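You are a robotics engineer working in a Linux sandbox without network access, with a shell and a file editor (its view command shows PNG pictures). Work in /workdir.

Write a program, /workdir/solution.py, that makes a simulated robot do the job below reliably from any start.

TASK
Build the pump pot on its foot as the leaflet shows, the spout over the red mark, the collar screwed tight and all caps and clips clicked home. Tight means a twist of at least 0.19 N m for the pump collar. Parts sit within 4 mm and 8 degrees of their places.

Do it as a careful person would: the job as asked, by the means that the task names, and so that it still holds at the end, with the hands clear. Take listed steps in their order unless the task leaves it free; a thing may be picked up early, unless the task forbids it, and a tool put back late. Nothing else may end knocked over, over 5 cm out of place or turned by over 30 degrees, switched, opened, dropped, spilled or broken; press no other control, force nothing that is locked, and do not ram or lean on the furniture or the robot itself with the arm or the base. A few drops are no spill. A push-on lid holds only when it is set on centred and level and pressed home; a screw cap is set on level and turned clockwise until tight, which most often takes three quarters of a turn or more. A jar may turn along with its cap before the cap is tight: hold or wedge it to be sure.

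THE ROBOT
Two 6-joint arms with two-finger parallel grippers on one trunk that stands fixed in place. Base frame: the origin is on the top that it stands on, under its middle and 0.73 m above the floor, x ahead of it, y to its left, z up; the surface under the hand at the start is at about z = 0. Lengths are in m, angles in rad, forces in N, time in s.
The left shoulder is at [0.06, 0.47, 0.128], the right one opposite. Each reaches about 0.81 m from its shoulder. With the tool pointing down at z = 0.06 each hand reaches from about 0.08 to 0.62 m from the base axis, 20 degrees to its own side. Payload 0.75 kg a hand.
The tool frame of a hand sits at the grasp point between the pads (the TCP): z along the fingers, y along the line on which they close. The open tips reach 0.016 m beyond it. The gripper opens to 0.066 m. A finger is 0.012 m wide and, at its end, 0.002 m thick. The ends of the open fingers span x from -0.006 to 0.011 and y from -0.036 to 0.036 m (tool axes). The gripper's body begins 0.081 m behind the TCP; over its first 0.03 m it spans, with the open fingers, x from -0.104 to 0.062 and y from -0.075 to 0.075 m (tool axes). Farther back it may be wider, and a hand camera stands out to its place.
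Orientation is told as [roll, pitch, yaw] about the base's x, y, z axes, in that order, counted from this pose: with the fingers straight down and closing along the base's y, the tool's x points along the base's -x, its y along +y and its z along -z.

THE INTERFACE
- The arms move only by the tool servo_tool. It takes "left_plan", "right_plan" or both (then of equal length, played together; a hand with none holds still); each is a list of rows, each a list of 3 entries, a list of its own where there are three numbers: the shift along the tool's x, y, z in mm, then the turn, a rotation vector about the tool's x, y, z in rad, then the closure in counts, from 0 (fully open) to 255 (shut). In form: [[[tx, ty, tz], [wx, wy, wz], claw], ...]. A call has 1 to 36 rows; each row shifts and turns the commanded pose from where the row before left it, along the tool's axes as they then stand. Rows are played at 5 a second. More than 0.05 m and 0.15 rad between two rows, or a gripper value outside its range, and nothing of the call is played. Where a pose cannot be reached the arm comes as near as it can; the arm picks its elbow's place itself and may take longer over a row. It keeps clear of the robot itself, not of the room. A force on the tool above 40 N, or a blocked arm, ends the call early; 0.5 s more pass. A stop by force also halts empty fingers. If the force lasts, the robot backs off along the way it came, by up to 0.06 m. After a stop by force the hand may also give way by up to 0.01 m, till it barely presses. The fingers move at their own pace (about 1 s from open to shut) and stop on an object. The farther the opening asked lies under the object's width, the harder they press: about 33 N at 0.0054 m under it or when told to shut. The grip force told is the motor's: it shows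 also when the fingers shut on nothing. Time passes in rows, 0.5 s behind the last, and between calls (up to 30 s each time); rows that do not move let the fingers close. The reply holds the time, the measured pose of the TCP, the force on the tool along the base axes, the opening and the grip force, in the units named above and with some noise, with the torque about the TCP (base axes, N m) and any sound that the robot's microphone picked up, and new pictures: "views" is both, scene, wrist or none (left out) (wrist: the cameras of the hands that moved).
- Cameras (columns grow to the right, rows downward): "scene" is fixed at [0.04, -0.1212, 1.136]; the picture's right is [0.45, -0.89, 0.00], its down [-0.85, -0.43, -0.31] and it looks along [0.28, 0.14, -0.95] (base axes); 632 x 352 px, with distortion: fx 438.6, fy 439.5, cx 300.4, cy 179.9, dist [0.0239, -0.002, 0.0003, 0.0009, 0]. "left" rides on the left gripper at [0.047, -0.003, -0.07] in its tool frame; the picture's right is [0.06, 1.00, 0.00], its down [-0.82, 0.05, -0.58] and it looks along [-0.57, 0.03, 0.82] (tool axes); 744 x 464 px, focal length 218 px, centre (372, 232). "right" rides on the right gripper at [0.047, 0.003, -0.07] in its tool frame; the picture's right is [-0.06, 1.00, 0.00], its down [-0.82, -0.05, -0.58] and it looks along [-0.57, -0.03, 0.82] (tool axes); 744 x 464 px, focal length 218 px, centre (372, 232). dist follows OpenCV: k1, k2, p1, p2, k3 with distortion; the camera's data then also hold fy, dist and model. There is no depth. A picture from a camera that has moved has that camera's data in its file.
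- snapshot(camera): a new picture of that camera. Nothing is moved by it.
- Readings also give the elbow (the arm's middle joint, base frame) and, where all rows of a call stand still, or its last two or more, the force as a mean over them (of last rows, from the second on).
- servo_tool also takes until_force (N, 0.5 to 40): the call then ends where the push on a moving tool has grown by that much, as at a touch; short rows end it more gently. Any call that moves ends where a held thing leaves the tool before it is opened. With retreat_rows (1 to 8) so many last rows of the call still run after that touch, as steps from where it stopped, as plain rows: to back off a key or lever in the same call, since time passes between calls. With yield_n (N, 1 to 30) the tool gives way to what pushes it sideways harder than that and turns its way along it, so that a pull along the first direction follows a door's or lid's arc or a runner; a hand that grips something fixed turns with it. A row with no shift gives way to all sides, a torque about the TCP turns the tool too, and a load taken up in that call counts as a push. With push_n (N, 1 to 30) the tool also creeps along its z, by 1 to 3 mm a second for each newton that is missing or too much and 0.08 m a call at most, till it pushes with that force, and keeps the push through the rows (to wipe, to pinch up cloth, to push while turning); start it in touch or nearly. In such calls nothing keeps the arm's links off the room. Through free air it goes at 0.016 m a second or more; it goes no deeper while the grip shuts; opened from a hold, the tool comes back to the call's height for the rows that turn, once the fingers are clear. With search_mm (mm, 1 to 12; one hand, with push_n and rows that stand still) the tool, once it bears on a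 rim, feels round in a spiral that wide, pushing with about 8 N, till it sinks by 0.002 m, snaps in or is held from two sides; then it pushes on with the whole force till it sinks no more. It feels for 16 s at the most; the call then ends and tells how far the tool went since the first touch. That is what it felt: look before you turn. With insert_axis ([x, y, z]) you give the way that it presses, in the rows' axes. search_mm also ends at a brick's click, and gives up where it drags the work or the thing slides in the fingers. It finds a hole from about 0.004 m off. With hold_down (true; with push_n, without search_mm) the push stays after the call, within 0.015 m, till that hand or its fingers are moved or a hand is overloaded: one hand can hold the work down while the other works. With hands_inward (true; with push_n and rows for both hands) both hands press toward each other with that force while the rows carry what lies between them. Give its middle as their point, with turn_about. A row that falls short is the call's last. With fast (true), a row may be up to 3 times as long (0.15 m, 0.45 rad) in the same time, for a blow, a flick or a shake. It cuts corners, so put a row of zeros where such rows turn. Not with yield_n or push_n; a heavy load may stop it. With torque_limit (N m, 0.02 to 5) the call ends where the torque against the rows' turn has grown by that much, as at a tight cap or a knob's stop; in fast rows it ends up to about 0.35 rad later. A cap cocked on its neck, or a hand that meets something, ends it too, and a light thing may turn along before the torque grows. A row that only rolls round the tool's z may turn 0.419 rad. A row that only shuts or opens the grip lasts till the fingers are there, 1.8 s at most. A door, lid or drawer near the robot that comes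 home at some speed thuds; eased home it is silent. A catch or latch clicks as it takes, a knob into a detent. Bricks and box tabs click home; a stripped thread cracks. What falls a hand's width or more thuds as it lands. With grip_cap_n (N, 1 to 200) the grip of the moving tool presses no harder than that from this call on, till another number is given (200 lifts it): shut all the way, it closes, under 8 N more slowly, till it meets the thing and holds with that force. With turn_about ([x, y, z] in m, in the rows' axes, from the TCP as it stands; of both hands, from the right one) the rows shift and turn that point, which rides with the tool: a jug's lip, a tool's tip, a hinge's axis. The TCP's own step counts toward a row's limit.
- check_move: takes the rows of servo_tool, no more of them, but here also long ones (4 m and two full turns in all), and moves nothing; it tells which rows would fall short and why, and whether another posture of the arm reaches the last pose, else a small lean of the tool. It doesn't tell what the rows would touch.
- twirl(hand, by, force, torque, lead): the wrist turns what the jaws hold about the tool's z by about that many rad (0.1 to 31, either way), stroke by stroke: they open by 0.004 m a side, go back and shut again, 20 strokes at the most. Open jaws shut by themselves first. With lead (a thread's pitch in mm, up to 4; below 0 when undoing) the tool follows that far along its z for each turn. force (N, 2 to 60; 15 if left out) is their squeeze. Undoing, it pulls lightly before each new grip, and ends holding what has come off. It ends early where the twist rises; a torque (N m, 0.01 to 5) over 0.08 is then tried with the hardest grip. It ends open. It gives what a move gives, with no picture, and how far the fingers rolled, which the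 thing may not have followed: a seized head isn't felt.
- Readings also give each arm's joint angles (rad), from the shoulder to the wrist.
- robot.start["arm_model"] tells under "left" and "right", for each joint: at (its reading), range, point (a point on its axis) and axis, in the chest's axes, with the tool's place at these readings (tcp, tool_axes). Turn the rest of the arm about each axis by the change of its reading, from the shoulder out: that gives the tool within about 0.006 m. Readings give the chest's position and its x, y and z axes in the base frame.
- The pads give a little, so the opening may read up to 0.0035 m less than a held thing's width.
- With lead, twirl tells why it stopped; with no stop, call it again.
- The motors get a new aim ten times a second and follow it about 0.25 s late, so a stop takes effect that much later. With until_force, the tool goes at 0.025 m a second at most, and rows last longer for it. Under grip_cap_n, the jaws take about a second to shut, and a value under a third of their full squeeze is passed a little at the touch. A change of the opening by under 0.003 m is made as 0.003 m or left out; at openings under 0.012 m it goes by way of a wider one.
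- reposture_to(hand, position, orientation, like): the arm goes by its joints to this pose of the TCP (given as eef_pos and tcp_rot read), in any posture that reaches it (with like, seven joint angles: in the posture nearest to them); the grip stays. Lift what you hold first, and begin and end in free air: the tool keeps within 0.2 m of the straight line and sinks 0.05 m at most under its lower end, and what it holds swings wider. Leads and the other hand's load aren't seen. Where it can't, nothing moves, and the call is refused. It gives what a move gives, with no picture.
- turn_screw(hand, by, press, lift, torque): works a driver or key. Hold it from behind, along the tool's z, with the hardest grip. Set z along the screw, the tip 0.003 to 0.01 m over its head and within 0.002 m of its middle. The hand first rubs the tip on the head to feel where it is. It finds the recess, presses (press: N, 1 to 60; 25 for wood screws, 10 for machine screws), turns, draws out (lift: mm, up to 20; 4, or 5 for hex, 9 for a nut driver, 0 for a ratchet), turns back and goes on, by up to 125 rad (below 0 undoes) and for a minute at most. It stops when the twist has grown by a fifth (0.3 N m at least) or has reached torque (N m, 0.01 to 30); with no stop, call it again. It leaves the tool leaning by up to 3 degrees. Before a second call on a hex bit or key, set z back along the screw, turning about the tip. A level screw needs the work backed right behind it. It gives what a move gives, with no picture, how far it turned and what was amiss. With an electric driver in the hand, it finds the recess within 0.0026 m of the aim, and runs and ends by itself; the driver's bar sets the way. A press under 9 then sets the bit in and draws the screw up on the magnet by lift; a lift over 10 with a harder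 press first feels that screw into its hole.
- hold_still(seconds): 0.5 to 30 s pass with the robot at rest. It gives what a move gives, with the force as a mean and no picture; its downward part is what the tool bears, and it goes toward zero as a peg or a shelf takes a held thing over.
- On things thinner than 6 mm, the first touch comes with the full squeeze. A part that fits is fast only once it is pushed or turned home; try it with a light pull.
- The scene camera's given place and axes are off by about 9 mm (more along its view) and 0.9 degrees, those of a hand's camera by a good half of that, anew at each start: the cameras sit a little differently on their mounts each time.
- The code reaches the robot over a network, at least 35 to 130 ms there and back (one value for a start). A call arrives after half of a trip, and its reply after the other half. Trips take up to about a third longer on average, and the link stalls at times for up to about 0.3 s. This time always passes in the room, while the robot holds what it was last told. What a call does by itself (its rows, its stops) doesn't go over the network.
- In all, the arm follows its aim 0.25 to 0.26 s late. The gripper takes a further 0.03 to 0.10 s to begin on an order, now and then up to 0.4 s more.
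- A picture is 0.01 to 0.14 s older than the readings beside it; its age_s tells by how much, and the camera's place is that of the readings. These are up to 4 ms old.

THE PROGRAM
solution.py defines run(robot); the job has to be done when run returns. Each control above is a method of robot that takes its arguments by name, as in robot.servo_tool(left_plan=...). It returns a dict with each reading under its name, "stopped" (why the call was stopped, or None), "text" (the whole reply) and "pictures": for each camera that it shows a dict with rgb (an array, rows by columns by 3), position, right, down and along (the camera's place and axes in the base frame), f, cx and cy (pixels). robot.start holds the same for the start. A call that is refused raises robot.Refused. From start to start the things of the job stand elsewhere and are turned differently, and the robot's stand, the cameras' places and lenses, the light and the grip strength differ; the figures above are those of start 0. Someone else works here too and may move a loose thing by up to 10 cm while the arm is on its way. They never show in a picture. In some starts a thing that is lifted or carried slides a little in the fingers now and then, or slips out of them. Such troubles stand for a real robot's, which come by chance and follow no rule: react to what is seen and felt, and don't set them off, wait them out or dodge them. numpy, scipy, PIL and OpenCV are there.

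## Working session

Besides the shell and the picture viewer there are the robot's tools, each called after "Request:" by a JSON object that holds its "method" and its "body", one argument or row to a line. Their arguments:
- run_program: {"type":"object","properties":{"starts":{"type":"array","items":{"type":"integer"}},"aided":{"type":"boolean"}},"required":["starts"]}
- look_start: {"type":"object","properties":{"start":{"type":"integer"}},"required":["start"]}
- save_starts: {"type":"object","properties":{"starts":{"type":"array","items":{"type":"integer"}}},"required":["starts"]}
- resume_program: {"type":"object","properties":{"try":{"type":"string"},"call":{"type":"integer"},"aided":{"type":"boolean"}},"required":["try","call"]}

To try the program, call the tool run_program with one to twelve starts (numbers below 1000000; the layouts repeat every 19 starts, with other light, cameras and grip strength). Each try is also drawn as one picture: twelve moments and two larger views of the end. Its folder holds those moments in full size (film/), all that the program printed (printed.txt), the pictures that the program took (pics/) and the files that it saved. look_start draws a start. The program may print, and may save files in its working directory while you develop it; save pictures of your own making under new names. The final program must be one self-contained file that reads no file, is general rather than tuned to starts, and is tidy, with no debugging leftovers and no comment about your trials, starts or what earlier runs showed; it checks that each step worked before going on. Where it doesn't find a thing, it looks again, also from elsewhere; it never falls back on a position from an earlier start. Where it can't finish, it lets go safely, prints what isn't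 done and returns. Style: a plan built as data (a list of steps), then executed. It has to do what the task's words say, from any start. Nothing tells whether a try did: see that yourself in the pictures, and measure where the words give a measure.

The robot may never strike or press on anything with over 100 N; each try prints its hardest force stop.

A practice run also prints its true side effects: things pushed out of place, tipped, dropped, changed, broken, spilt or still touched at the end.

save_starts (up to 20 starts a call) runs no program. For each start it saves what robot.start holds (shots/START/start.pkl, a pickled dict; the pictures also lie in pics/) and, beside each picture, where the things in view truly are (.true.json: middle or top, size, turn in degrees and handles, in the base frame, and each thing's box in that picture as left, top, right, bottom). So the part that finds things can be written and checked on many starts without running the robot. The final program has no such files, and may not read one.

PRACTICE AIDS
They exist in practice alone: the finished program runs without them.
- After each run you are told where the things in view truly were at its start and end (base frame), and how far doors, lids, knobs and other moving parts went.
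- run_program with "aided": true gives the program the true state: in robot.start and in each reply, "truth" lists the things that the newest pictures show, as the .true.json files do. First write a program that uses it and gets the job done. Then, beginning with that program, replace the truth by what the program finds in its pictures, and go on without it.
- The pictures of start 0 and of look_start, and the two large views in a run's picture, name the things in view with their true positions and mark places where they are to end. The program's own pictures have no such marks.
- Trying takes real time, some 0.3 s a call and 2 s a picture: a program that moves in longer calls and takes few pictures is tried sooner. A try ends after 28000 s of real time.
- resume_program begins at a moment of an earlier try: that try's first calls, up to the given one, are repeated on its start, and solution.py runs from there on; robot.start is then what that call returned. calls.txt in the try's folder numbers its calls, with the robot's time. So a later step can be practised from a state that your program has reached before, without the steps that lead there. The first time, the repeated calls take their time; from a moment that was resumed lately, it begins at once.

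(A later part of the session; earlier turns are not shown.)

```bash
cd /workdir; sed -n '281,482p' runs/041_start103/log.txt | grep -v '   at \|fit check_home.* m0.[0-3]\|hand m0.[0-2]' | cut -c1-200 | head -110
```

```text
[436 538] ===== 8 fit trim band
[436 538] next_move trim band left w3 cost 1.8 pitch 15 stop None
[439 544] jaws left 18.9
[442 548] fit approach trim band  m0.73 c0.92 n490 moved [ 0.4 -0.7 -0. ]° [ 0.6 -0.   0. ]mm mid [252.7 422.7   8. ] tilt 0.8 true [247. 420.   8.] 0 -77.0
[442 548] review 
[446 552] settle [-1.7  0.2  0.1] 0.5°
[447 553] fit approach trim band  m0.67 c0.94 n553 moved [-0.   0.1  0. ]° [-0.2 -0.1  0.2]mm mid [252.5 422.6   8.2] tilt 0.7 true [247. 420.   8.] 0 -77.0
[452 557] settle [-0.1  0.6 -0.1] 0.2°
[453 558] jaws left 3.0
[458 564] fit take trim band hand m0.72 c0.87 n529 moved [ 0.  -0.1 -0. ]° [ 0.2  0.3 -0.9]mm mid [251.3 421.8  56.7] tilt 0.8 true [246. 419.  56.] 0 -77.0
[463 576] fit sight trim band hand m0.65 c0.92 n530 moved [0.1 0.2 0. ]° [ 0.1 -0.1 -0.2]mm mid [364.9 -18.7 170.6] tilt 0.7 true [357. -22. 170.] 1 73.0
[463 576] fit sight steel jacket  m0.85 c0.90 n190 moved [ 1.4 -0.4  0. ]° [-0.3  1.9  0.5]mm mid [356.7 -18.8  85.5] tilt 1.4 true [350. -23.  85.] 0 103.0
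[469 581] settle [ 0.6 -1.4 -2.6] 0.2°
[473 584] lower 4 [-0.8  0.3  0.3] F [ 5.3 -7.5  2.8]
[475 586] jaws left 10.7
[478 589] review 
[478 589] fit check_home trim band  m0.77 c0.84 n78 moved [-0.3 -0.1  0. ]° [-2.4 -0.2  0.1]mm mid [354.7 -17.5  52.1] tilt 0.3 true [349. -21. 147.] 13 72.0
[478 589] fit check_home trim band  m0.72 c0.85 n82 moved [ 0.2 -0.2 -0. ]° [-2.2 -0.2  1. ]mm mid [354.9 -17.4  53. ] tilt 0.3 true [349. -21. 147.] 13 72.0
[478 589] fit check_home trim band  m0.62 c0.74 n72 moved [-1.9  3.7 -0.1]° [-3.3 -0.2  0.4]mm mid [353.8 -17.4  60.4] tilt 4.1 true [349. -21. 147.] 13 72.0
[478 589] fit check_home trim band  m0.74 c0.85 n86 moved [-0.9 -1.9 -0. ]° [-1.7 -0.4  0.9]mm mid [355.4 -17.6  68.9] tilt 2.1 true [349. -21. 147.] 13 72.0
[478 589] fit check_home trim band  m0.68 c0.82 n80 moved [-1.6 -0.1  0. ]° [-2.9 -0.2  0.6]mm mid [354.2 -17.4  76.6] tilt 1.6 true [349. -21. 147.] 13 72.0
[478 589] fit check_home trim band  m0.74 c0.83 n103 moved [-0.9  1.1  0. ]° [-1.9 -0.4  0.1]mm mid [355.2 -17.6  84.1] tilt 1.5 true [349. -21. 147.] 13 72.0
[478 589] fit check_home trim band  m0.74 c0.86 n101 moved [0.2 1.2 0. ]° [-1.9 -0.1  1.8]mm mid [355.2 -17.3  93.8] tilt 1.2 true [349. -21. 147.] 13 72.0
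[478 589] fit check_home trim band  m0.74 c0.87 n116 moved [0.4 1.3 0. ]° [-1.8 -0.   4.8]mm mid [355.4 -17.3 104.8] tilt 1.4 true [349. -21. 147.] 13 72.0
[478 589] fit check_home trim band  m0.73 c0.73 n111 moved [-0.4  6.4  0. ]° [-3.4 -0.   7.3]mm mid [353.7 -17.2 115.3] tilt 6.4 true [349. -21. 147.] 13 72.0
[478 589] fit check_home trim band  m0.70 c0.71 n117 moved [-1.8  7.3  0. ]° [-2.8  0.   4. ]mm mid [354.3 -17.2 120. ] tilt 7.5 true [349. -21. 147.] 13 72.0
[478 589] fit check_home trim band  m0.72 c0.86 n101 moved [ 0.9  5.6 -0. ]° [-2.2  0.2 -0.2]mm mid [354.9 -17.  123.8] tilt 5.7 true [349. -21. 147.] 13 72.0
[478 589] fit check_home trim band  m0.71 c0.66 n259 moved [-2.5  1.3  0. ]° [-0.8 -0.1  3.2]mm mid [356.3 -17.3 135.2] tilt 2.8 true [349. -21. 147.] 13 72.0
[478 589] fit check_home trim band  m0.71 c0.67 n258 moved [-2.3  1.2  0. ]° [-0.9 -0.1 -4.6]mm mid [356.2 -17.3 135.4] tilt 2.6 true [349. -21. 147.] 13 72.0
[478 589] fit check_home trim band  m0.83 c0.93 n393 moved [-10.2  -2.1  -0. ]° [-1.1 -0.4  1. ]mm mid [356.  -17.6 149. ] tilt 10.4 true [349. -21. 147.] 13 72.0
[478 589] fit check_home trim band  m0.83 c0.92 n393 moved [-10.1  -2.1   0. ]° [-1.1 -0.4 -6.9]mm mid [356.  -17.6 149.1] tilt 10.3 true [349. -21. 147.] 13 72.0
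[478 589] fit check_home trim band  m0.83 c0.92 n395 moved [-10.   -2.2  -0. ]° [ -1.2  -0.4 -14.9]mm mid [355.9 -17.6 149.1] tilt 10.2 true [349. -21. 147.] 13 72.0
[478 589] fit check_home trim band  m0.65 c0.90 n361 moved [-12.7   0.2  -0. ]° [-1.1 -1.1  1.3]mm mid [356.  -20.1 150.1] tilt 0.1 true [349. -21. 147.] 13 72.0
[478 589] fit check_home trim band  m0.79 c0.86 n377 moved [-18.6  -5.5   0.5]° [-0.6 -2.5 -3.3]mm mid [357.7 -21.  145.5] tilt 9.9 true [349. -21. 147.] 13 72.0
[478 589] fit check_home trim band  m0.79 c0.86 n377 moved [-9.9 -9.4  0.5]° [-1.1 -3.8 -3.4]mm mid [357.8 -21.  145.4] tilt 10.1 true [349. -21. 147.] 13 72.0
[478 589] fit check_home trim band  m0.83 c0.92 n392 moved [ -1.5 -11.2   0.5]° [-2.3 -1.6  0.1]mm mid [356.1 -17.6 148.9] tilt 10.5 true [349. -21. 147.] 13 72.0
[478 589] fit check_home trim band  m0.83 c0.93 n395 moved [ 2.5 -2.4  0.1]° [-1.2 -2.1  0.2]mm mid [356.  -17.6 149. ] tilt 10.5 true [349. -21. 147.] 13 72.0
[478 589] fit check_home trim band  m0.83 c0.93 n394 moved [-0.9  6.6 -0.3]° [ 0.1 -1.6  0.2]mm mid [356.  -17.6 149. ] tilt 10.4 true [349. -21. 147.] 13 72.0
[478 589] fit check_home trim band  m0.83 c0.92 n393 moved [-9.8 10.5 -0.6]° [ 0.6 -0.4  0.3]mm mid [355.9 -17.6 149.1] tilt 10.3 true [349. -21. 147.] 13 72.0
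[478 589] fit check_home trim band  m0.83 c0.92 n393 moved [-18.8   6.9  -0.5]° [0.1 0.8 0.3]mm mid [355.9 -17.6 149.1] tilt 10.3 true [349. -21. 147.] 13 72.0
[481 598] fit check_home trim band  m0.44 c0.27 n265 moved [ 1.  -0.2 -0. ]° [ 0.2 -1.8  1.6]mm mid [357.4 -19.   53.6] tilt 1.1 true [349. -21. 147.] 13 72.0
[481 598] fit check_home trim band  m0.57 c0.25 n269 moved [ 0.9 -1.1  0. ]° [ -0.9  -0.6 -10.5]mm mid [356.2 -17.8  41.5] tilt 1.4 true [349. -21. 147.] 13 72.0
[481 598] fit check_home trim band  m0.47 c0.25 n303 moved [-4.6 -3.1 -0. ]° [ 0.9 -1.3 12.9]mm mid [358.  -18.5  96.9] tilt 5.5 true [349. -21. 147.] 13 72.0
[481 598] fit check_home trim band  m0.48 c0.26 n333 moved [-9.1 -6.1 -0. ]° [-0.4 -0.9  9.8]mm mid [356.7 -18.1 101.8] tilt 11.0 true [349. -21. 147.] 13 72.0
[481 598] fit check_home trim band  m0.48 c0.25 n327 moved [-9.  -5.8  0. ]° [-0.7 -0.8  1.7]mm mid [356.4 -18.1 101.7] tilt 10.7 true [349. -21. 147.] 13 72.0
[481 598] fit check_home trim band  m0.57 c0.78 n543 moved [-1.3  0.8 -0. ]° [-1.  -0.1 14.3]mm mid [356.1 -17.3 138.3] tilt 1.5 true [349. -21. 147.] 13 72.0
[481 598] fit check_home trim band  m0.76 c0.94 n712 moved [-12.6  -2.4  -0. ]° [-0.9 -0.4 15.7]mm mid [356.2 -17.6 147.7] tilt 12.8 true [349. -21. 147.] 13 72.0
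[481 598] fit check_home trim band  m0.76 c0.93 n716 moved [-12.6  -2.5  -0. ]° [-0.9 -0.3  7.8]mm mid [356.2 -17.5 147.8] tilt 12.8 true [349. -21. 147.] 13 72.0
[481 598] fit check_home trim band  m0.76 c0.94 n711 moved [-12.6  -2.4  -0. ]° [-0.9 -0.4 -0.3]mm mid [356.2 -17.6 147.7] tilt 12.8 true [349. -21. 147.] 13 72.0
[481 598] fit check_home trim band  m0.64 c0.71 n687 moved [-4.5 -2.1  0. ]° [-2.3 -0.  -2.8]mm mid [354.8 -17.2 153.2] tilt 5.0 true [349. -21. 147.] 13 72.0
[481 598] fit check_home trim band  m0.64 c0.71 n684 moved [-4.6 -2.4  0. ]° [ -2.3   0.  -10.8]mm mid [354.8 -17.2 153.2] tilt 5.1 true [349. -21. 147.] 13 72.0
[481 598] fit check_home trim band  m0.52 c0.55 n504 moved [ 0.6 -2.9 -0.2]° [-0.6 -0.8 -1.1]mm mid [356.4 -19.7 147.8] tilt 13.7 true [349. -21. 147.] 13 72.0
[481 598] fit check_home trim band  m0.54 c0.64 n550 moved [ 0.8 -1.7 -0.1]° [-2.   0.4  0.5]mm mid [356.4 -18.1 149.3] tilt 12.3 true [349. -21. 147.] 13 72.0
[481 598] fit check_home trim band  m0.54 c0.72 n614 moved [ 1.3 -1.9 -0.1]° [-2.8 -0.1 -3.4]mm mid [356.1 -17.4 145.4] tilt 11.0 true [349. -21. 147.] 13 72.0
[481 598] fit check_home trim band  m0.76 c0.93 n716 moved [ -3.9 -11.7   0.6]° [-2.2 -1.5 -1. ]mm mid [356.2 -17.5 147.8] tilt 12.9 true [349. -21. 147.] 13 72.0
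[481 598] fit check_home trim band  m0.77 c0.93 n717 moved [ 0.1 -2.8  0.2]° [-1.  -2.1 -1. ]mm mid [356.2 -17.5 147.8] tilt 12.9 true [349. -21. 147.] 13 72.0
[481 598] fit check_home trim band  m0.77 c0.93 n716 moved [-3.4  6.3 -0.4]° [ 0.3 -1.6 -1. ]mm mid [356.2 -17.5 147.9] tilt 12.9 true [349. -21. 147.] 13 72.0
[481 598] fit check_home trim band  m0.76 c0.93 n717 moved [-12.4  10.2  -0.7]° [ 0.8 -0.3 -0.9]mm mid [356.2 -17.5 147.9] tilt 12.9 true [349. -21. 147.] 13 72.0
[481 598] fit check_home trim band  m0.53 c0.65 n523 moved [1.7 3.2 0.2]° [ 0.4  0.5 -1. ]mm mid [356.2 -18.  147.8] tilt 12.2 true [349. -21. 147.] 13 72.0
[484 606] fit check_home trim band  m0.48 c0.18 n433 moved [ 0.5 -0.   0. ]° [-0.2 -2.3  0.2]mm mid [356.9 -19.5  52.2] tilt 0.6 true [349. -21. 147.] 13 72.0
[484 606] fit check_home trim band  m0.65 c0.14 n365 moved [-2.7 -1.6 -0. ]° [-0.3 -2.  -8.2]mm mid [356.9 -19.2  43.8] tilt 3.2 true [349. -21. 147.] 13 72.0
[484 606] fit check_home trim band  m0.51 c0.18 n419 moved [ 1.7 -3.7  0. ]° [ 0.6 -3.  -6.4]mm mid [357.7 -20.2  53.6] tilt 4.1 true [349. -21. 147.] 13 72.0
[484 606] fit check_home trim band  m0.48 c0.18 n419 moved [-2.8 -6.6  0. ]° [-0.  -2.3 -9.8]mm mid [357.1 -19.5  58.2] tilt 7.2 true [349. -21. 147.] 13 72.0
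[484 606] fit check_home trim band  m0.40 c0.25 n444 moved [4.1 4.3 0. ]° [ 2.1 -1.8  0.3]mm mid [359.3 -19.   76.3] tilt 5.9 true [349. -21. 147.] 13 72.0
[484 606] fit check_home trim band  m0.47 c0.27 n467 moved [-1.8 -3.7 -0. ]° [ 2.9 -2.3  9.6]mm mid [360.  -19.5  93.6] tilt 4.1 true [349. -21. 147.] 13 72.0
[484 606] fit check_home trim band  m0.46 c0.26 n446 moved [-2.9 -4.3 -0. ]° [ 2.5 -2.2  2.9]mm mid [359.6 -19.4  94.9] tilt 5.2 true [349. -21. 147.] 13 72.0
[484 606] fit check_home trim band  m0.43 c0.24 n540 moved [-5.3 -6.5  0. ]° [ 0.5 -1.1 -0.9]mm mid [357.6 -18.3  99.1] tilt 8.4 true [349. -21. 147.] 13 72.0
[484 606] fit check_home trim band  m0.44 c0.24 n524 moved [-9.  -6.1 -0. ]° [-0.5 -1.1 -6.3]mm mid [356.6 -18.3 101.7] tilt 10.8 true [349. -21. 147.] 13 72.0
[484 606] fit check_home trim band  m0.40 c0.67 n544 moved [-2.1  0.4  0. ]° [ 1.4 -1.7  7.7]mm mid [358.6 -18.9 123.7] tilt 2.1 true [349. -21. 147.] 13 72.0
[484 606] fit check_home trim band  m0.48 c0.83 n580 moved [ 1.5  5.6 -0. ]° [ 1.9 -2.4  7.8]mm mid [359.  -19.6 131.8] tilt 5.8 true [349. -21. 147.] 13 72.0
[484 606] fit check_home trim band  m0.66 c0.94 n949 moved [-10.5  -2.1   0. ]° [-0.  -1.7 13.2]mm mid [357.1 -18.9 145.2] tilt 10.7 true [349. -21. 147.] 13 72.0
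[484 606] fit check_home trim band  m0.70 c0.93 n976 moved [-11.9  -1.6  -0. ]° [-0.6 -2.1  6. ]mm mid [356.5 -19.3 146. ] tilt 12.0 true [349. -21. 147.] 13 72.0
[484 606] fit check_home trim band  m0.70 c0.93 n975 moved [-11.9  -1.6  -0. ]° [-0.6 -2.1 -2. ]mm mid [356.5 -19.4 146. ] tilt 12.0 true [349. -21. 147.] 13 72.0
[484 606] fit check_home trim band  m0.70 c0.93 n970 moved [-11.9  -1.6   0. ]° [ -0.6  -2.1 -10. ]mm mid [356.5 -19.4 146. ] tilt 12.0 true [349. -21. 147.] 13 72.0
[484 606] fit check_home trim band  m0.45 c0.52 n1020 moved [2.8 1.3 0. ]° [-0.5 -0.4 -5.5]mm mid [356.6 -17.6 158.5] tilt 3.1 true [349. -21. 147.] 13 72.0
[484 606] fit check_home trim band  m0.50 c0.73 n867 moved [-4.4  2.4  0.1]° [ 0.1 -0.4 -5.7]mm mid [357.2 -19.4 143.1] tilt 8.6 true [349. -21. 147.] 13 72.0
[484 606] fit check_home trim band  m0.51 c0.62 n856 moved [ 1.3 -0.3 -0.1]° [-0.9 -1.5 -1.6]mm mid [357.5 -20.  147.2] tilt 13.6 true [349. -21. 147.] 13 72.0
[484 606] fit check_home trim band  m0.48 c0.65 n873 moved [ 1.6  1.3 -0.1]° [-1.6 -0.8 -3.3]mm mid [357.3 -18.  145.5] tilt 14.2 true [349. -21. 147.] 13 72.0
[484 606] fit check_home trim band  m0.70 c0.93 n972 moved [ -3.1 -10.8   0.5]° [-1.9 -3.4 -2.8]mm mid [356.5 -19.4 146. ] tilt 12.0 true [349. -21. 147.] 13 72.0
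[484 606] fit check_home trim band  m0.71 c0.93 n980 moved [ 0.9 -1.9  0.1]° [-0.6 -3.8 -2.7]mm mid [356.5 -19.3 146.1] tilt 12.0 true [349. -21. 147.] 13 72.0
[484 606] fit check_home trim band  m0.71 c0.93 n977 moved [-2.6  7.2 -0.4]° [ 0.6 -3.4 -2.7]mm mid [356.5 -19.3 146.1] tilt 12.0 true [349. -21. 147.] 13 72.0
[484 606] fit check_home trim band  m0.71 c0.93 n979 moved [-11.6  11.1  -0.7]° [ 1.1 -2.1 -2.7]mm mid [356.5 -19.3 146.1] tilt 11.9 true [349. -21. 147.] 13 72.0
[484 606] fit check_home trim band  m0.47 c0.65 n868 moved [2.7 4.  0.3]° [ 0.9 -1.8 -3.2]mm mid [356.7 -20.3 145.6] tilt 12.7 true [349. -21. 147.] 13 72.0
[484 606] !! fit trim band: the trim band does not sit in its place
[488 618] next_move trim band left w3 cost 1.6 pitch 15 stop None
[489 620] jaws left 18.9
[492 624] fit approach trim band  m0.71 c0.92 n406 moved [-0.8 -0.1  0.5]° [0.3 0.7 0.4]mm mid [356.8 -18.6 146.5] tilt 12.7 true [349. -21. 147.] 13 72.0
[492 624] review 
[496 628] settle [0.  1.  1.2] 0.3°
[497 628] fit approach trim band  m0.69 c0.88 n376 moved [-0.1 -0.  -0.1]° [0.2 0.3 0.2]mm mid [357.1 -18.3 146.8] tilt 12.8 true [349. -21. 147.] 13 72.0
[506 636] settle [-0.   0.7 -1. ] 0.0°
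[507 642] jaws left 7.4
[512 646] fit take trim band hand m0.43 c0.50 n375 moved [ 1.1 -1.2 -0.4]° [0.2 0.6 1.4]mm mid [347.6  -1.9 169.6] tilt 11.5 true [344.  -3. 148.] 16 75.0
[512 646] fit take trim band hand m0.47 c0.53 n353 moved [ 4.5 -3.6 -1.1]° [-0.2  0.4  2.2]mm mid [347.7  -2.  172.6] tilt 15.6 true [344.  -3. 148.] 16 75.0
[512 646] fit take trim band hand m0.39 c0.44 n381 moved [-1.5 -0.2  0.3]° [ 0.6 -1.4  0.5]mm mid [348.   -4.9 169.6] tilt 42.1 true [344.  -3. 148.] 16 75.0
[512 646] fit take trim band hand m0.42 c0.46 n414 moved [4.2 3.8 0.8]° [ 0.3 -1.3  3.6]mm mid [346.4  -3.4 171.1] tilt 28.5 true [344.  -3. 148.] 16 75.0
[512 646] fit take trim band hand m0.39 c0.47 n412 moved [-2.2 -2.1  0.4]° [ 0.4 -0.5  1.8]mm mid [347.9  -3.9 166.5] tilt 21.3 true [344.  -3. 148.] 16 75.0
[512 646] fit take trim band hand m0.47 c0.55 n344 moved [ 4.4 -1.4 -0.8]° [0.2 0.4 1.4]mm mid [347.   -1.2 172.9] tilt 14.0 true [344.  -3. 148.] 16 75.0
[512 646] fit take trim band hand m0.44 c0.39 n370 moved [ 2.6 -3.  -2. ]° [-1.   0.7  0.3]mm mid [348.2  -2.1 173. ] tilt 9.8 true [344.  -3. 148.] 16 75.0
[512 646] fit take trim band hand m0.40 c0.32 n380 moved [  0.9 -10.2  -1.5]° [-1.8  0.3 -2.1]mm mid [347.8  -1.9 173.8] tilt 9.7 true [344.  -3. 148.] 16 75.0
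[512 646] fit take trim band hand m0.34 c0.21 n463 moved [-0.5 -0.4 -2.3]° [-1.1  0.4  2.3]mm mid [347.7  -2.4 168.8] tilt 27.7 true [344.  -3. 148.] 16 75.0
[512 646] fit take trim band hand m0.53 c0.65 n265 moved [ 4.  -1.3  2.7]° [ 3.1 -0.2  1.5]mm mid [357.2  -2.3 139.8] tilt 24.7 true [344.  -3. 148.] 16 75.0
[512 646] fit take trim band hand m0.47 c0.31 n359 moved [ 0.9  3.  -0.2]° [-0.8 -0.7  1.6]mm mid [353.7  -5.8 150.4] tilt 12.9 true [344.  -3. 148.] 16 75.0
[512 646] fit take trim band hand m0.39 c0.24 n398 moved [-4.1  0.6  0.3]° [-1.5 -1.2  0.2]mm mid [350.3  -5.8 160.2] tilt 7.7 true [344.  -3. 148.] 16 75.0
[512 646] fit take trim band hand m0.54 c0.60 n312 moved [ 2.6 -2.9 -1.1]° [-0.6  0.1  1.6]mm mid [346.6  -0.3 177.8] tilt 18.9 true [344.  -3. 148.] 16 75.0
[512 646] fit take trim band hand m0.62 c0.71 n258 moved [-4.7  0.1  0.1]° [-0.8 -0.3 -1.8]mm mid [344.5   4.  186.5] tilt 22.9 true [344.  -3. 148.] 16 75.0
[512 646] fit take trim band hand m0.59 c0.60 n255 moved [-2.8  1.2 -1.6]° [-1.  -1.4 -6.2]mm mid [345.3  11.9 204.6] tilt 37.7 true [344.  -3. 148.] 16 75.0
[512 646] fit take trim band hand m0.39 c0.38 n426 moved [0.8 2.1 0.1]° [ 0.7 -1.3 -3.9]mm mid [349.2  -5.3 169.7] tilt 40.2 true [344.  -3. 148.] 16 75.0
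[512 646] fit take trim band hand m0.39 c0.37 n405 moved [ 1.6 -5.4 -0.2]° [-0.6 -1.3  0.6]mm mid [350.2  -7.2 166.5] tilt 36.5 true [344.  -3. 148.] 16 75.0
[512 646] fit take trim band hand m0.39 c0.45 n441 moved [-0.4  4.  -1.5]° [-1.8 -0.3 -0.2]mm mid [350.1  -5.5 164.3] tilt 16.1 true [344.  -3. 148.] 16 75.0
```

```bash
cd /workdir; sed -n '366,475p' runs/041_start95/log.txt | grep -v '   at \|fit check_home.* m0.[0-3]\|hand m0.[0-2]' | cut -c1-200 | head -70; ./lg 041_start95 318 326 a | cut -c1-250 | tail -40; cat src/s4_arm.py
```

```text
[287 386] ===== 6 fit steel jacket
[290 393] fit steel jacket  m0.58 c0.96 n336 moved [-0.4 -0.1  0. ]° [-0.7  0.6  0.2]mm mid [397.9 468.2  54.1] tilt 90.4 true [400. 467.  54.] 90 -97.0
[293 400] fit steel jacket  m0.65 c0.91 n158 moved [-0.2 -0.   0. ]° [-0.3 -1.7 -0.1]mm mid [398.4 465.9  53.9] tilt 90.2 true [400. 467.  54.] 90 -97.0
[296 407] fit steel jacket  m0.53 c0.90 n141 moved [-0.1 -0.  -0. ]° [ 0.1 -0.1  0. ]mm mid [398.7 467.5  54. ] tilt 90.1 true [400. 467.  54.] 90 -97.0
[296 407] grooves [0.  0.7 0.8]
[296 407] next_move steel jacket left w3 cost 3.8 pitch 142 stop [181.6 317.4]
[299 420] jaws left 19.2
[302 426] fit approach steel jacket  m0.56 c0.96 n353 moved [0.6 0.1 0.6]° [-0.4 -0.8  0.2]mm mid [398.2 466.8  54.2] tilt 89.4 true [400. 467.  54.] 90 -97.0
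[302 426] review 
[306 430] settle [ 0.7 -1.5 -0.7] 0.2°
[307 430] fit approach steel jacket  m0.56 c0.96 n364 moved [-0.1 -0.  -0. ]° [-0.  -0.3  0.2]mm mid [398.2 466.5  54.4] tilt 89.5 true [400. 467.  54.] 90 -97.0
[314 436] settle [-0.6  0.7  0.5] 0.3°
[315 437] jaws left 2.9
[320 442] fit take steel jacket hand m0.43 c0.93 n369 moved [ 1.5 -0.2  1. ]° [-0.7 -0.5  0.8]mm mid [397.1 467.3  95. ] tilt 90.0 true [399. 468.  94.] 90 20.0
[320 442] fit take steel jacket hand m0.43 c0.93 n369 moved [ 1.1 -0.2  0.5]° [-1.1 -0.5  1.2]mm mid [397.1 467.3  95. ] tilt 90.0 true [399. 468.  94.] 90 20.0
[320 442] fit take steel jacket hand m0.43 c0.93 n369 moved [ 1.  11.3  0.5]° [-1.2 -0.5  1.2]mm mid [397.1 467.3  95. ] tilt 90.0 true [399. 468.  94.] 90 20.0
[320 442] fit take steel jacket hand m0.43 c0.93 n369 moved [ 1.1 -0.2  0.5]° [-1.1 -0.5  1.2]mm mid [397.1 467.3  95. ] tilt 90.0 true [399. 468.  94.] 90 20.0
[320 442] fit take steel jacket hand m0.43 c0.92 n369 moved [  1.2 -12.    0.5]° [-1.3 -0.6  0.9]mm mid [397.2 467.1  94.4] tilt 90.4 true [399. 468.  94.] 90 20.0
[320 442] fit take steel jacket hand m0.30 c0.80 n135 moved [-0.5 -1.5 -0.5]° [ 0.3 -0.7  0.3]mm mid [392.5 460.7 117.9] tilt 69.1 true [399. 468.  94.] 90 20.0
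[320 442] fit take steel jacket hand m0.30 c0.72 n112 moved [ 1.1 -4.5  0. ]° [ 0.1 -0.6  2.4]mm mid [391.8 458.8 122.2] tilt 61.0 true [399. 468.  94.] 90 20.0
[320 442] fit take steel jacket hand m0.43 c0.93 n369 moved [ 6.7 -0.2 -1.1]° [-2.6 -0.4  2.3]mm mid [397.1 467.3  95. ] tilt 90.0 true [399. 468.  94.] 90 20.0
[320 442] fit take steel jacket hand m0.44 c0.93 n369 moved [-4.5 -0.3  2.1]° [ 0.4 -0.6  0. ]mm mid [397.1 467.3  95. ] tilt 90.0 true [399. 468.  94.] 90 20.0
[320 442] fit take steel jacket hand m0.35 c0.87 n363 moved [-0.2 22.7 -1.1]° [0.8 1.1 0.7]mm mid [397.8 468.   92. ] tilt 90.0 true [399. 468.  94.] 90 20.0
[320 442] fit take steel jacket hand m0.39 c0.90 n367 moved [-0.6 10.8 -1.8]° [ 1.5  1.  -1. ]mm mid [397.4 467.1  93.6] tilt 90.5 true [399. 468.  94.] 90 20.0
[320 442] fit take steel jacket hand m0.43 c0.93 n369 moved [-0.9 -0.2 -2.1]° [ 2.   1.1 -1.2]mm mid [397.1 467.3  95. ] tilt 90.0 true [399. 468.  94.] 90 20.0
[320 442] fit take steel jacket hand m0.43 c0.93 n369 moved [ -1.1 -11.6  -2. ]° [ 2.   1.1 -1.2]mm mid [397.1 467.3  95. ] tilt 90.0 true [399. 468.  94.] 90 20.0
[320 442] fit take steel jacket hand m0.44 c0.93 n370 moved [ 4.9 -0.4 -3.4]° [ 0.8  1.1 -0.3]mm mid [397.1 467.3  95. ] tilt 90.0 true [399. 468.  94.] 90 20.0
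[320 442] fit take steel jacket hand m0.43 c0.93 n368 moved [-6.6 -0.5 -0.7]° [ 2.9  1.2 -2.3]mm mid [397.2 467.   94.4] tilt 90.5 true [399. 468.  94.] 90 20.0
[320 442] fit take steel jacket hand m0.33 c0.87 n358 moved [-2.8 10.7 -3.8]° [ 4.6  0.5 -2. ]mm mid [396.9 467.3  92.2] tilt 90.3 true [399. 468.  94.] 90 20.0
[320 442] fit take steel jacket hand m0.34 c0.88 n359 moved [-3.1 -1.2 -3.7]° [ 4.5  0.6 -2.2]mm mid [396.9 467.2  92. ] tilt 90.8 true [399. 468.  94.] 90 20.0
[320 442] fit take steel jacket hand m0.33 c0.88 n361 moved [ 2.6 -1.  -4.9]° [ 3.3  0.3 -1. ]mm mid [396.8 467.3  92.2] tilt 90.3 true [399. 468.  94.] 90 20.0
[320 442] fit take steel jacket hand m0.30 c0.84 n356 moved [-9.  -0.6 -2. ]° [ 5.5  0.7 -2.4]mm mid [397.  467.4  91.6] tilt 90.3 true [399. 468.  94.] 90 20.0
[324 455] fit put_down steel jacket hand m0.56 c0.96 n445 moved [-2.7  7.9 -0.2]° [0.8 0.4 0.4]mm mid [134.1 285.5  75.7] tilt 114.0 true [136. 287.  75.] 114 -137.0
[324 455] fit put_down steel jacket hand m0.66 c0.96 n450 moved [-3.2 -3.9 -0.3]° [ 0.9 -0.3  0.8]mm mid [134.3 285.3  75.7] tilt 114.1 true [136. 287.  75.] 114 -137.0
[324 455] fit put_down steel jacket hand m0.52 c0.94 n444 moved [ -3.1 -14.8   0.2]° [ 0.3 -0.2  0.8]mm mid [134.4 285.4  75.4] tilt 113.7 true [136. 287.  75.] 114 -137.0
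[324 455] fit put_down steel jacket hand m0.56 c0.96 n446 moved [ -2.8 -26.4   0.3]° [0.4 0.3 0.4]mm mid [134.2 285.5  75.7] tilt 113.9 true [136. 287.  75.] 114 -137.0
[324 455] fit put_down steel jacket hand m0.46 c0.94 n434 moved [-3.7  8.8 -2.7]° [3.3 0.8 0.1]mm mid [135.1 285.6  74.7] tilt 112.9 true [136. 287.  75.] 114 -137.0
[324 455] fit put_down steel jacket hand m0.66 c0.96 n449 moved [-4.  -3.9 -3.7]° [4.4 1.4 0.1]mm mid [134.3 285.3  75.7] tilt 114.1 true [136. 287.  75.] 114 -137.0
[324 455] fit put_down steel jacket hand m0.47 c0.94 n434 moved [ -4.1 -14.1  -2.4]° [2.8 1.2 0.1]mm mid [134.8 285.7  74.7] tilt 113.0 true [136. 287.  75.] 114 -137.0
[326 462]   >> stopped in row 17 (left hand): the force on the tool passed its limit at 43 N (the readings are from after the stop); the commanded pose is now the measured one
[326 462] !! fit steel jacket: the left arm was stopped: stopped in row 17 (left hand): the force on the tool passed its limit at 43 N (the readings are from after the stop); the commanded pose is now
[336 486] fit put_down steel jacket hand m0.55 c0.95 n441 moved [ 2.4 -0.2  0.1]° [-0.3  0.  -0.2]mm mid [124.5 194.2  96.5] tilt 86.7 true [127. 197.  96.] 86 -124.0
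[336 486] fit put_down steel jacket hand m0.55 c0.95 n441 moved [ 2.4 -0.2 -0. ]° [-0.4  0.  -0.3]mm mid [124.5 194.2  96.5] tilt 86.7 true [127. 197.  96.] 86 -124.0
[341 491] lower 3 [ 0.  -0.4 -0.3] F [ 1.2  0.1 17.5]
[343 493] jaws left 10.7
[346 496] fit put_down steel jacket  m0.55 c0.96 n378 moved [ 0.   0.  -0.1]° [ 5.4  7.8 -0.2]mm mid [127.6 202.7  53.8] tilt 90.0 true [130. 205.  54.] 90 -126.0
[346 496] next_move steel jacket left w3 cost 2.6 pitch 55 stop [127.8 131.2]
[347 504] jaws left 18.7
[352 519] fit approach steel jacket  m0.66 c0.96 n360 moved [0.2 0.2 0.1]° [ 1.6  0.5 -0.2]mm mid [129.2 203.2  53.6] tilt 90.3 true [130. 205.  54.] 90 -126.0
[352 519] review 
[355 521] settle [-0.9  0.6 -3. ] 0.4°
[320 442] take steel jacket hand m0.43 c0.93 n369 moved [1.5 -0.2 1. ]° [-0.7 -0.5 0.8]mm mid [397.1 467.3 95. ] tilt 90.0 true [399. 468. 94.] 90 20.0
[324 455] put_down steel jacket hand m0.15 c0.92 n366 moved [-0.8 0.3 0.6]° [-0.1 -0.1 0.1]mm mid [135.6 275.2 97.8] tilt 89.0 true [136. 287. 75.] 114 -137.0
[326 462] >> stopped in row 17 (left hand): the force on the tool passed its limit at 43 N (the readings are from after the stop); the commanded pose is now the
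[326 462] !! steel jacket: the left arm was stopped: stopped in row 17 (left hand): the force on the tool passed its limit at 43 N (the readings are from after 


# ---------------------------------------------------------------- the arms

UPPER_ARM, UPPER_BEND, FOREARM, HAND = np.hypot(0.3, 0.06), np.arctan2(0.06, 0.3), 0.3, 0.2
JOINT_LOW = np.array([-2.9, -1.7, 0.42, -2.93, 0.22, -2.93])        # the wrist is never straightened
JOINT_HIGH = np.array([2.9, 1.15, 3.0, 2.93, 2.08, 2.93])
STIFFNESS = np.array([170.0, 230.0, 300.0, 60.0, 80.0, 20.0])                       # N m / rad
FRICTION = np.array([1.5, 16, 5.5, 1.5, 5, 2]) / 1000       # how far a moving joint lags behind its aim
SAG = np.array([0, -5, 0, 2, 0, 0]) / 1000
NEAR_ENOUGH = np.array([1.5, 4, 3, 3, 3, 4]) / 1000
SHUT, EMPTY = 255, 0.0013        # the closure of a grip, and the width under which it holds nothing
ROLL_PITCH_YAW_ZERO = np.diag([-1.0, 1.0, -1.0])


def hand_balls(width):
    """Balls (x, y, z, radius) that fill the hand, with the room that each piece of it is to be given."""
    balls = [(x, y, z, 0.008) for x in (-0.012, 0.011) for y in np.linspace(-0.071, 0.071, 10) for z in (-0.079, -0.091)]
    balls += [(0.047, 0, -0.079, 0.019), (-0.085, 0, -0.114, 0.035), (-0.05, 0, -0.118, 0.027), (-0.028, 0, -0.086, 0.02),
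              (-0.016, 0, -0.116, 0.034), (-0.01, 0, -0.157, 0.046), (0, 0, -0.2, 0.047)]
    for back in (0.002, 0.007, 0.014, 0.024, 0.038, 0.054, 0.07, 0.083):
        inner, outer = 0.07 * back, min(0.44 * back + 0.0005, 0.028)
        radius = (outer - inner) / 2
        low, high = max(-0.0021 - 0.36 * back, -0.029), min(0.0083 + 0.24 * back, 0.026)
        balls += [(x, side * (width / 2 + inner + radius), 0.016 - back, radius + 0.03 * back)
                  for side in (-1, 1) for x in np.linspace(low + radius, high - radius, 3)]
    return np.array(balls)


class Arm:
    """One arm. Its joint angles q are those that it reads; poses are true ones, by way of the calibration."""

    def __init__(self, robot, side):
        self.robot, self.side = robot, side
        self.sign = -1 if side == "left" else 1
        self.shoulder = np.array([0.06, -0.47 * self.sign, 0.128])
        self.home = np.array([0.0, -0.35, 1.75, 0.0, 1.55, 0.0])
        self.errors = np.zeros(17)      # joint offsets, tilt and shift of the base, turn and shift of the camera
        self.sag, self.way = SAG.copy(), np.zeros(6)
        self.read(robot.start)
        self.aim, self.claw = self.q.copy(), 0
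        self.mount = inv(self.links(self.q)[2]) @ camera_pose(robot.start["pictures"][side])
        self.table = None               # the colour of the table to its camera
        self.clicks = 0                 # how many were heard while it moved, less the pops of clips that came apart
        self.barred = []                # postures that it could not be taken to
        self.adrift = False             # whether it has been stopped since its aim was last known exactly

    # ---- kinematics

    def links(self, q):
        """The poses of upper arm, forearm and tool of an arm without errors."""
        q = np.moveaxis(q, -1, 0)
        upper = shift(*self.shoulder) @ turn(Z, self.sign * q[0]) @ turn(Y, q[1])
        fore = upper @ shift(0.06, 0, 0.3) @ turn(Y, q[2])
        wrist = turn(Z, self.sign * q[3]) @ turn(Y, q[4]) @ turn(Z, self.sign * q[5])
        return upper, fore, fore @ shift(z=FOREARM) @ wrist @ shift(z=HAND)

    def solve(self, T):
        """The joint angles of an arm without errors; NaN where T is out of reach."""
        wrist = T[..., :3, 3] - T[..., :3, 2] * HAND - self.shoulder
        heading = np.arctan2(wrist[..., 1], wrist[..., 0])
        cosine = ((wrist ** 2).sum(-1) - UPPER_ARM ** 2 - FOREARM ** 2) / (2 * UPPER_ARM * FOREARM)
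        bend = np.arccos(np.clip(cosine, -1, 1))
        lean = (np.arctan2(norm(wrist[..., :2]), wrist[..., 2])
                - np.arctan2(FOREARM * np.sin(bend), UPPER_ARM + FOREARM * np.cos(bend)))
        M = turn(Y, -lean - bend) @ turn(Z, -heading) @ T
        roll = self.sign * np.arctan2(M[..., 1, 2], M[..., 0, 2])
        spin = self.sign * np.arctan2(M[..., 2, 1], -M[..., 2, 0])
        q = np.stack([self.sign * heading, lean - UPPER_BEND, bend + UPPER_BEND, roll,
                      np.arccos(np.clip(M[..., 2, 2], -1, 1)), spin], -1)
        return np.where((abs(cosine) < 1)[..., None], q, np.nan)

    def base(self, errors):
        return shift(*self.shoulder) @ twist(np.r_[errors[6:8], 0, errors[8:11]]) @ shift(*-self.shoulder)

    def tool(self, q=None, errors=None):
        q, errors = self.q if q is None else q, self.errors if errors is None else errors
        return self.base(errors) @ self.links(q + errors[:6])[2]

    def lens(self, errors=None):
        """The camera in the tool's frame."""
        return self.mount @ twist((self.errors if errors is None else errors)[11:])

    def joints(self, T):
        """The joint angles that bring the tool to T; NaN where there are none."""
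        q = self.solve(inv(self.base(self.errors)) @ T) - self.errors[:6]
        return np.where(((q > JOINT_LOW) & (q < JOINT_HIGH)).all(-1)[..., None], q, np.nan)

    def balls(self, q, in_hand):
        """The middles and radii of balls that fill the arm and those given in the tool's frame."""
        upper, fore, tool = (self.base(self.errors) @ link for link in self.links(q + self.errors[:6]))
        on_upper = np.array([(0, 0, 0.12, 0.05), (0, 0, 0.19, 0.045), (0, 0, 0.25, 0.045), (0, 0, 0.3, 0.05)])
        on_fore = np.c_[np.zeros((6, 2)), np.linspace(0, 0.25, 6), (0.06, 0.05, 0.04, 0.04, 0.045, 0.045)]
        sets = ((upper, on_upper), (fore, on_fore), (tool, in_hand))
        middles = [balls[:, :3] @ np.swapaxes(T[..., :3, :3], -1, -2) + T[..., None, :3, 3] for T, balls in sets]
        return np.concatenate(middles, -2), np.concatenate([balls[:, 3] for _, balls in sets])

    def give(self, point, wrench):
        """How far the aim has to lie beyond the joints for the tool to exert a torque and force at a point."""
        T = self.tool()
        motions = [untwist(shift(*-point) @ self.tool(self.q + step) @ inv(T) @ shift(*point)) / 1e-4
                   for step in np.eye(6) * 1e-4]
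        return np.array(motions) @ wrench / STIFFNESS

    # ---- motion

    def read(self, reply):
        rotation = Rotation.from_euler("xyz", reply[self.side + "_tcp_rot"]).as_matrix() @ ROLL_PITCH_YAW_ZERO
        coarse = np.array(reply[self.side + "_joint angles"])[[0, 1, 3, 4, 5, 6]]
        fine = self.solve(pose(rotation, reply[self.side + "_eef_pos"]))
        self.q = fine if abs(fine - coarse).max() < 0.03 else coarse
        self.clock, self.width = reply["clock"], reply[self.side + "_width"]
        self.force = np.array(reply[self.side + "_force"])
        self.torque = np.array(reply[self.side + "_ft_torque"])

    def send(self, rows, **options):
        """Has the robot play rows, unless it foresees that they would fall short; gives its reply."""
        plan = {self.side + "_plan": rows}
        with suppress(self.robot.Refused):
            if len(rows) < 5 or "hand would fall short" not in self.robot.check_move(**plan)["text"]:
                return self.robot.servo_tool(**plan, **options)
        return None

    def play(self, aims, again=4, **options):
        """Sends the motors through a list of joint aims, one row each unless they lie too far apart."""
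        qs = [self.aim]
        for aim in aims:
            step = abs(aim - qs[-1])
            count = int(max(step.sum() / 0.14, step @ [0.8, 0.8, 0.5, 0.2, 0.2, 0] / 0.048)) + 1
            move = untwist(inv(self.links(qs[-1])[2]) @ self.links(aim)[2])
            if norm(move[:3]) < 0.145 and norm(move[3:]) < 0.048 and step.max() < 0.16:
                count = 1
            qs.extend(np.linspace(qs[-1], aim, count + 1)[1:])
        poses = self.links(np.array(qs))[2]
        moves = [untwist(inv(a) @ b) for a, b in zip(poses, poses[1:])]
        rows = [[(move[3:] * 1000).tolist(), move[:3].tolist(), self.claw] for move in moves]
        for first in range(0, len(rows), 36):
            reply = self.send(rows[first:first + 36], **options)
            if reply is None:
                self.barred.append(qs[-1])
                raise NoWay(f"the {self.side} arm cannot go that way")
            self.read(reply)
            self.aim = qs[min(first + 36, len(rows))]
            self.clicks += sum(line.count("snap") + line.count("click") - line.count("pop")
                               for line in reply["text"].splitlines() if line.startswith("heard"))
            if reply["stopped"]:
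                self.aim, self.adrift = self.q.copy(), True
                if "left the tool" not in reply["text"] or not again:
                    self.barred.append(self.q)
                    raise Trouble(f"the {self.side} arm was stopped: {reply['stopped']}")
                self.play([self.aim], again // 2)       # a soft part may only seem to have left: the width tells
                return self.play(qs[min(norm(qs - self.q).argmin() + 1, len(rows)):], again - 1, **options)
            if "out of reach" in reply["text"] or abs(self.q - self.aim).max() > 0.15:
                self.aim, self.adrift = self.q + self.sag + self.way * FRICTION, True
                self.barred.append(self.q)
                raise Trouble(f"the {self.side} arm did not get where it was sent")
            if self.claw == SHUT and self.width < EMPTY:
                self.claw -= 1
                raise Trouble(f"the {self.side} hand is empty")
        return reply

    def travel(self, waypoints, pace=1.0):
        """Goes through joint angles, gently at both ends, leading each joint by the lag of its friction."""
        path = np.vstack([np.linspace(a, b, 21)[:-1] for a, b in zip([self.q] + waypoints, waypoints)] + waypoints[-1:])
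        tools = self.links(path)[2]
        effort = np.maximum(norm(np.diff(tools[:, :3, 3], axis=0)) / 0.04, norm(np.diff(path, axis=0)) / 0.13) / pace
        done = np.r_[0, np.cumsum(effort + 1e-9)]
        count = int(done[-1] + min(done[-1] * 2, 3)) + 1
        speed = np.minimum(np.minimum(np.arange(count) + 1, np.arange(count, 0, -1) * 0.7), 3)
        marks = np.cumsum(speed) / speed.sum() * done[-1]
        qs = np.array([np.interp(marks, done, column) for column in path.T]).T
        aims = []
        for before, q in zip(np.vstack([self.q, qs]), qs):
            self.way = np.where(abs(q - before) > NEAR_ENOUGH / count, np.sign(q - before), self.way)
            aims.append(q + self.sag + self.way * FRICTION)
        self.play(aims)

    def learn(self, wanted, gain):
        self.sag = np.clip(self.sag + gain * np.clip(wanted - self.q, -0.008, 0.008), SAG - 0.035, SAG + 0.035)

    def reach(self, T):
        q = self.joints(T)
        if np.isnan(q).any():
            raise NoWay(f"the {self.side} arm cannot reach that far")
        return q

    def glide(self, T, pace=0.5):
        """Moves the tool to T along a straight line."""
        start = self.tool()
        move = untwist(inv(start) @ T)
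        count = int(max(norm(move[3:]) / 0.015, norm(move[:3]) / 0.1)) + 1
        qs = [self.reach(start @ twist(move * (k + 1) / count)) for k in range(count)]
        if abs(np.diff([self.q] + qs, axis=0)).max() > 0.8:
            raise NoWay(f"the {self.side} wrist would have to swing round")
        self.travel(qs, pace)
        self.learn(qs[-1], 0.3)

    def nudge(self, T, gain=0.5, beyond=0.0):
        """One small step toward T; in free air it learns how the joints sag."""
        wanted = self.reach(T)
        moving = abs(wanted - self.q) > NEAR_ENOUGH
        self.way = np.where(moving, np.sign(wanted - self.q), self.way)
        self.play([wanted + self.sag + self.way * FRICTION + beyond])
        self.learn(wanted, gain * (moving | (FRICTION < 0.003)))

    def settle(self, T, point=PAD, within=0.0005, tries=8, upright=0.4):
        """Nudges till a point of the tool lies where it does at T; a miss in height counts by the share upright."""
        for attempt in range(tries):
            now = self.tool()
            miss = apply(T, point) - apply(now, point)
            if max(norm(miss * [1, 1, upright]), 0.06 * norm(untwist(inv(now) @ T)[:3])) < within * (1 + attempt / 8):
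                break
            self.nudge(T)

    def relax(self):
        """Stays where it is, and pushes no more."""
        self.play([self.q + self.sag + self.way * FRICTION])

    def regain(self):
        """After a stop, it is not known just where the motors aim: this sets their aim anew."""
        T = self.links(self.q + SAG)[2]
        angles = Rotation.from_matrix(T[:3, :3] @ ROLL_PITCH_YAW_ZERO).as_euler("xyz")
        with suppress(self.robot.Refused):
            reply = self.robot.reposture_to(hand=self.side, position=T[:3, 3].tolist(), orientation=angles.tolist(),
                                            like=np.insert(self.q, 2, 0).tolist())
            self.aim, self.sag, self.adrift = self.q + SAG, SAG.copy(), False
            self.read(reply)

    def jaws(self, width, squeeze=200):
        self.claw = int(np.clip(round(SHUT * (1 - width / FULL_OPEN)), 0, SHUT))
        self.play([self.aim], grip_cap_n=squeeze)
```

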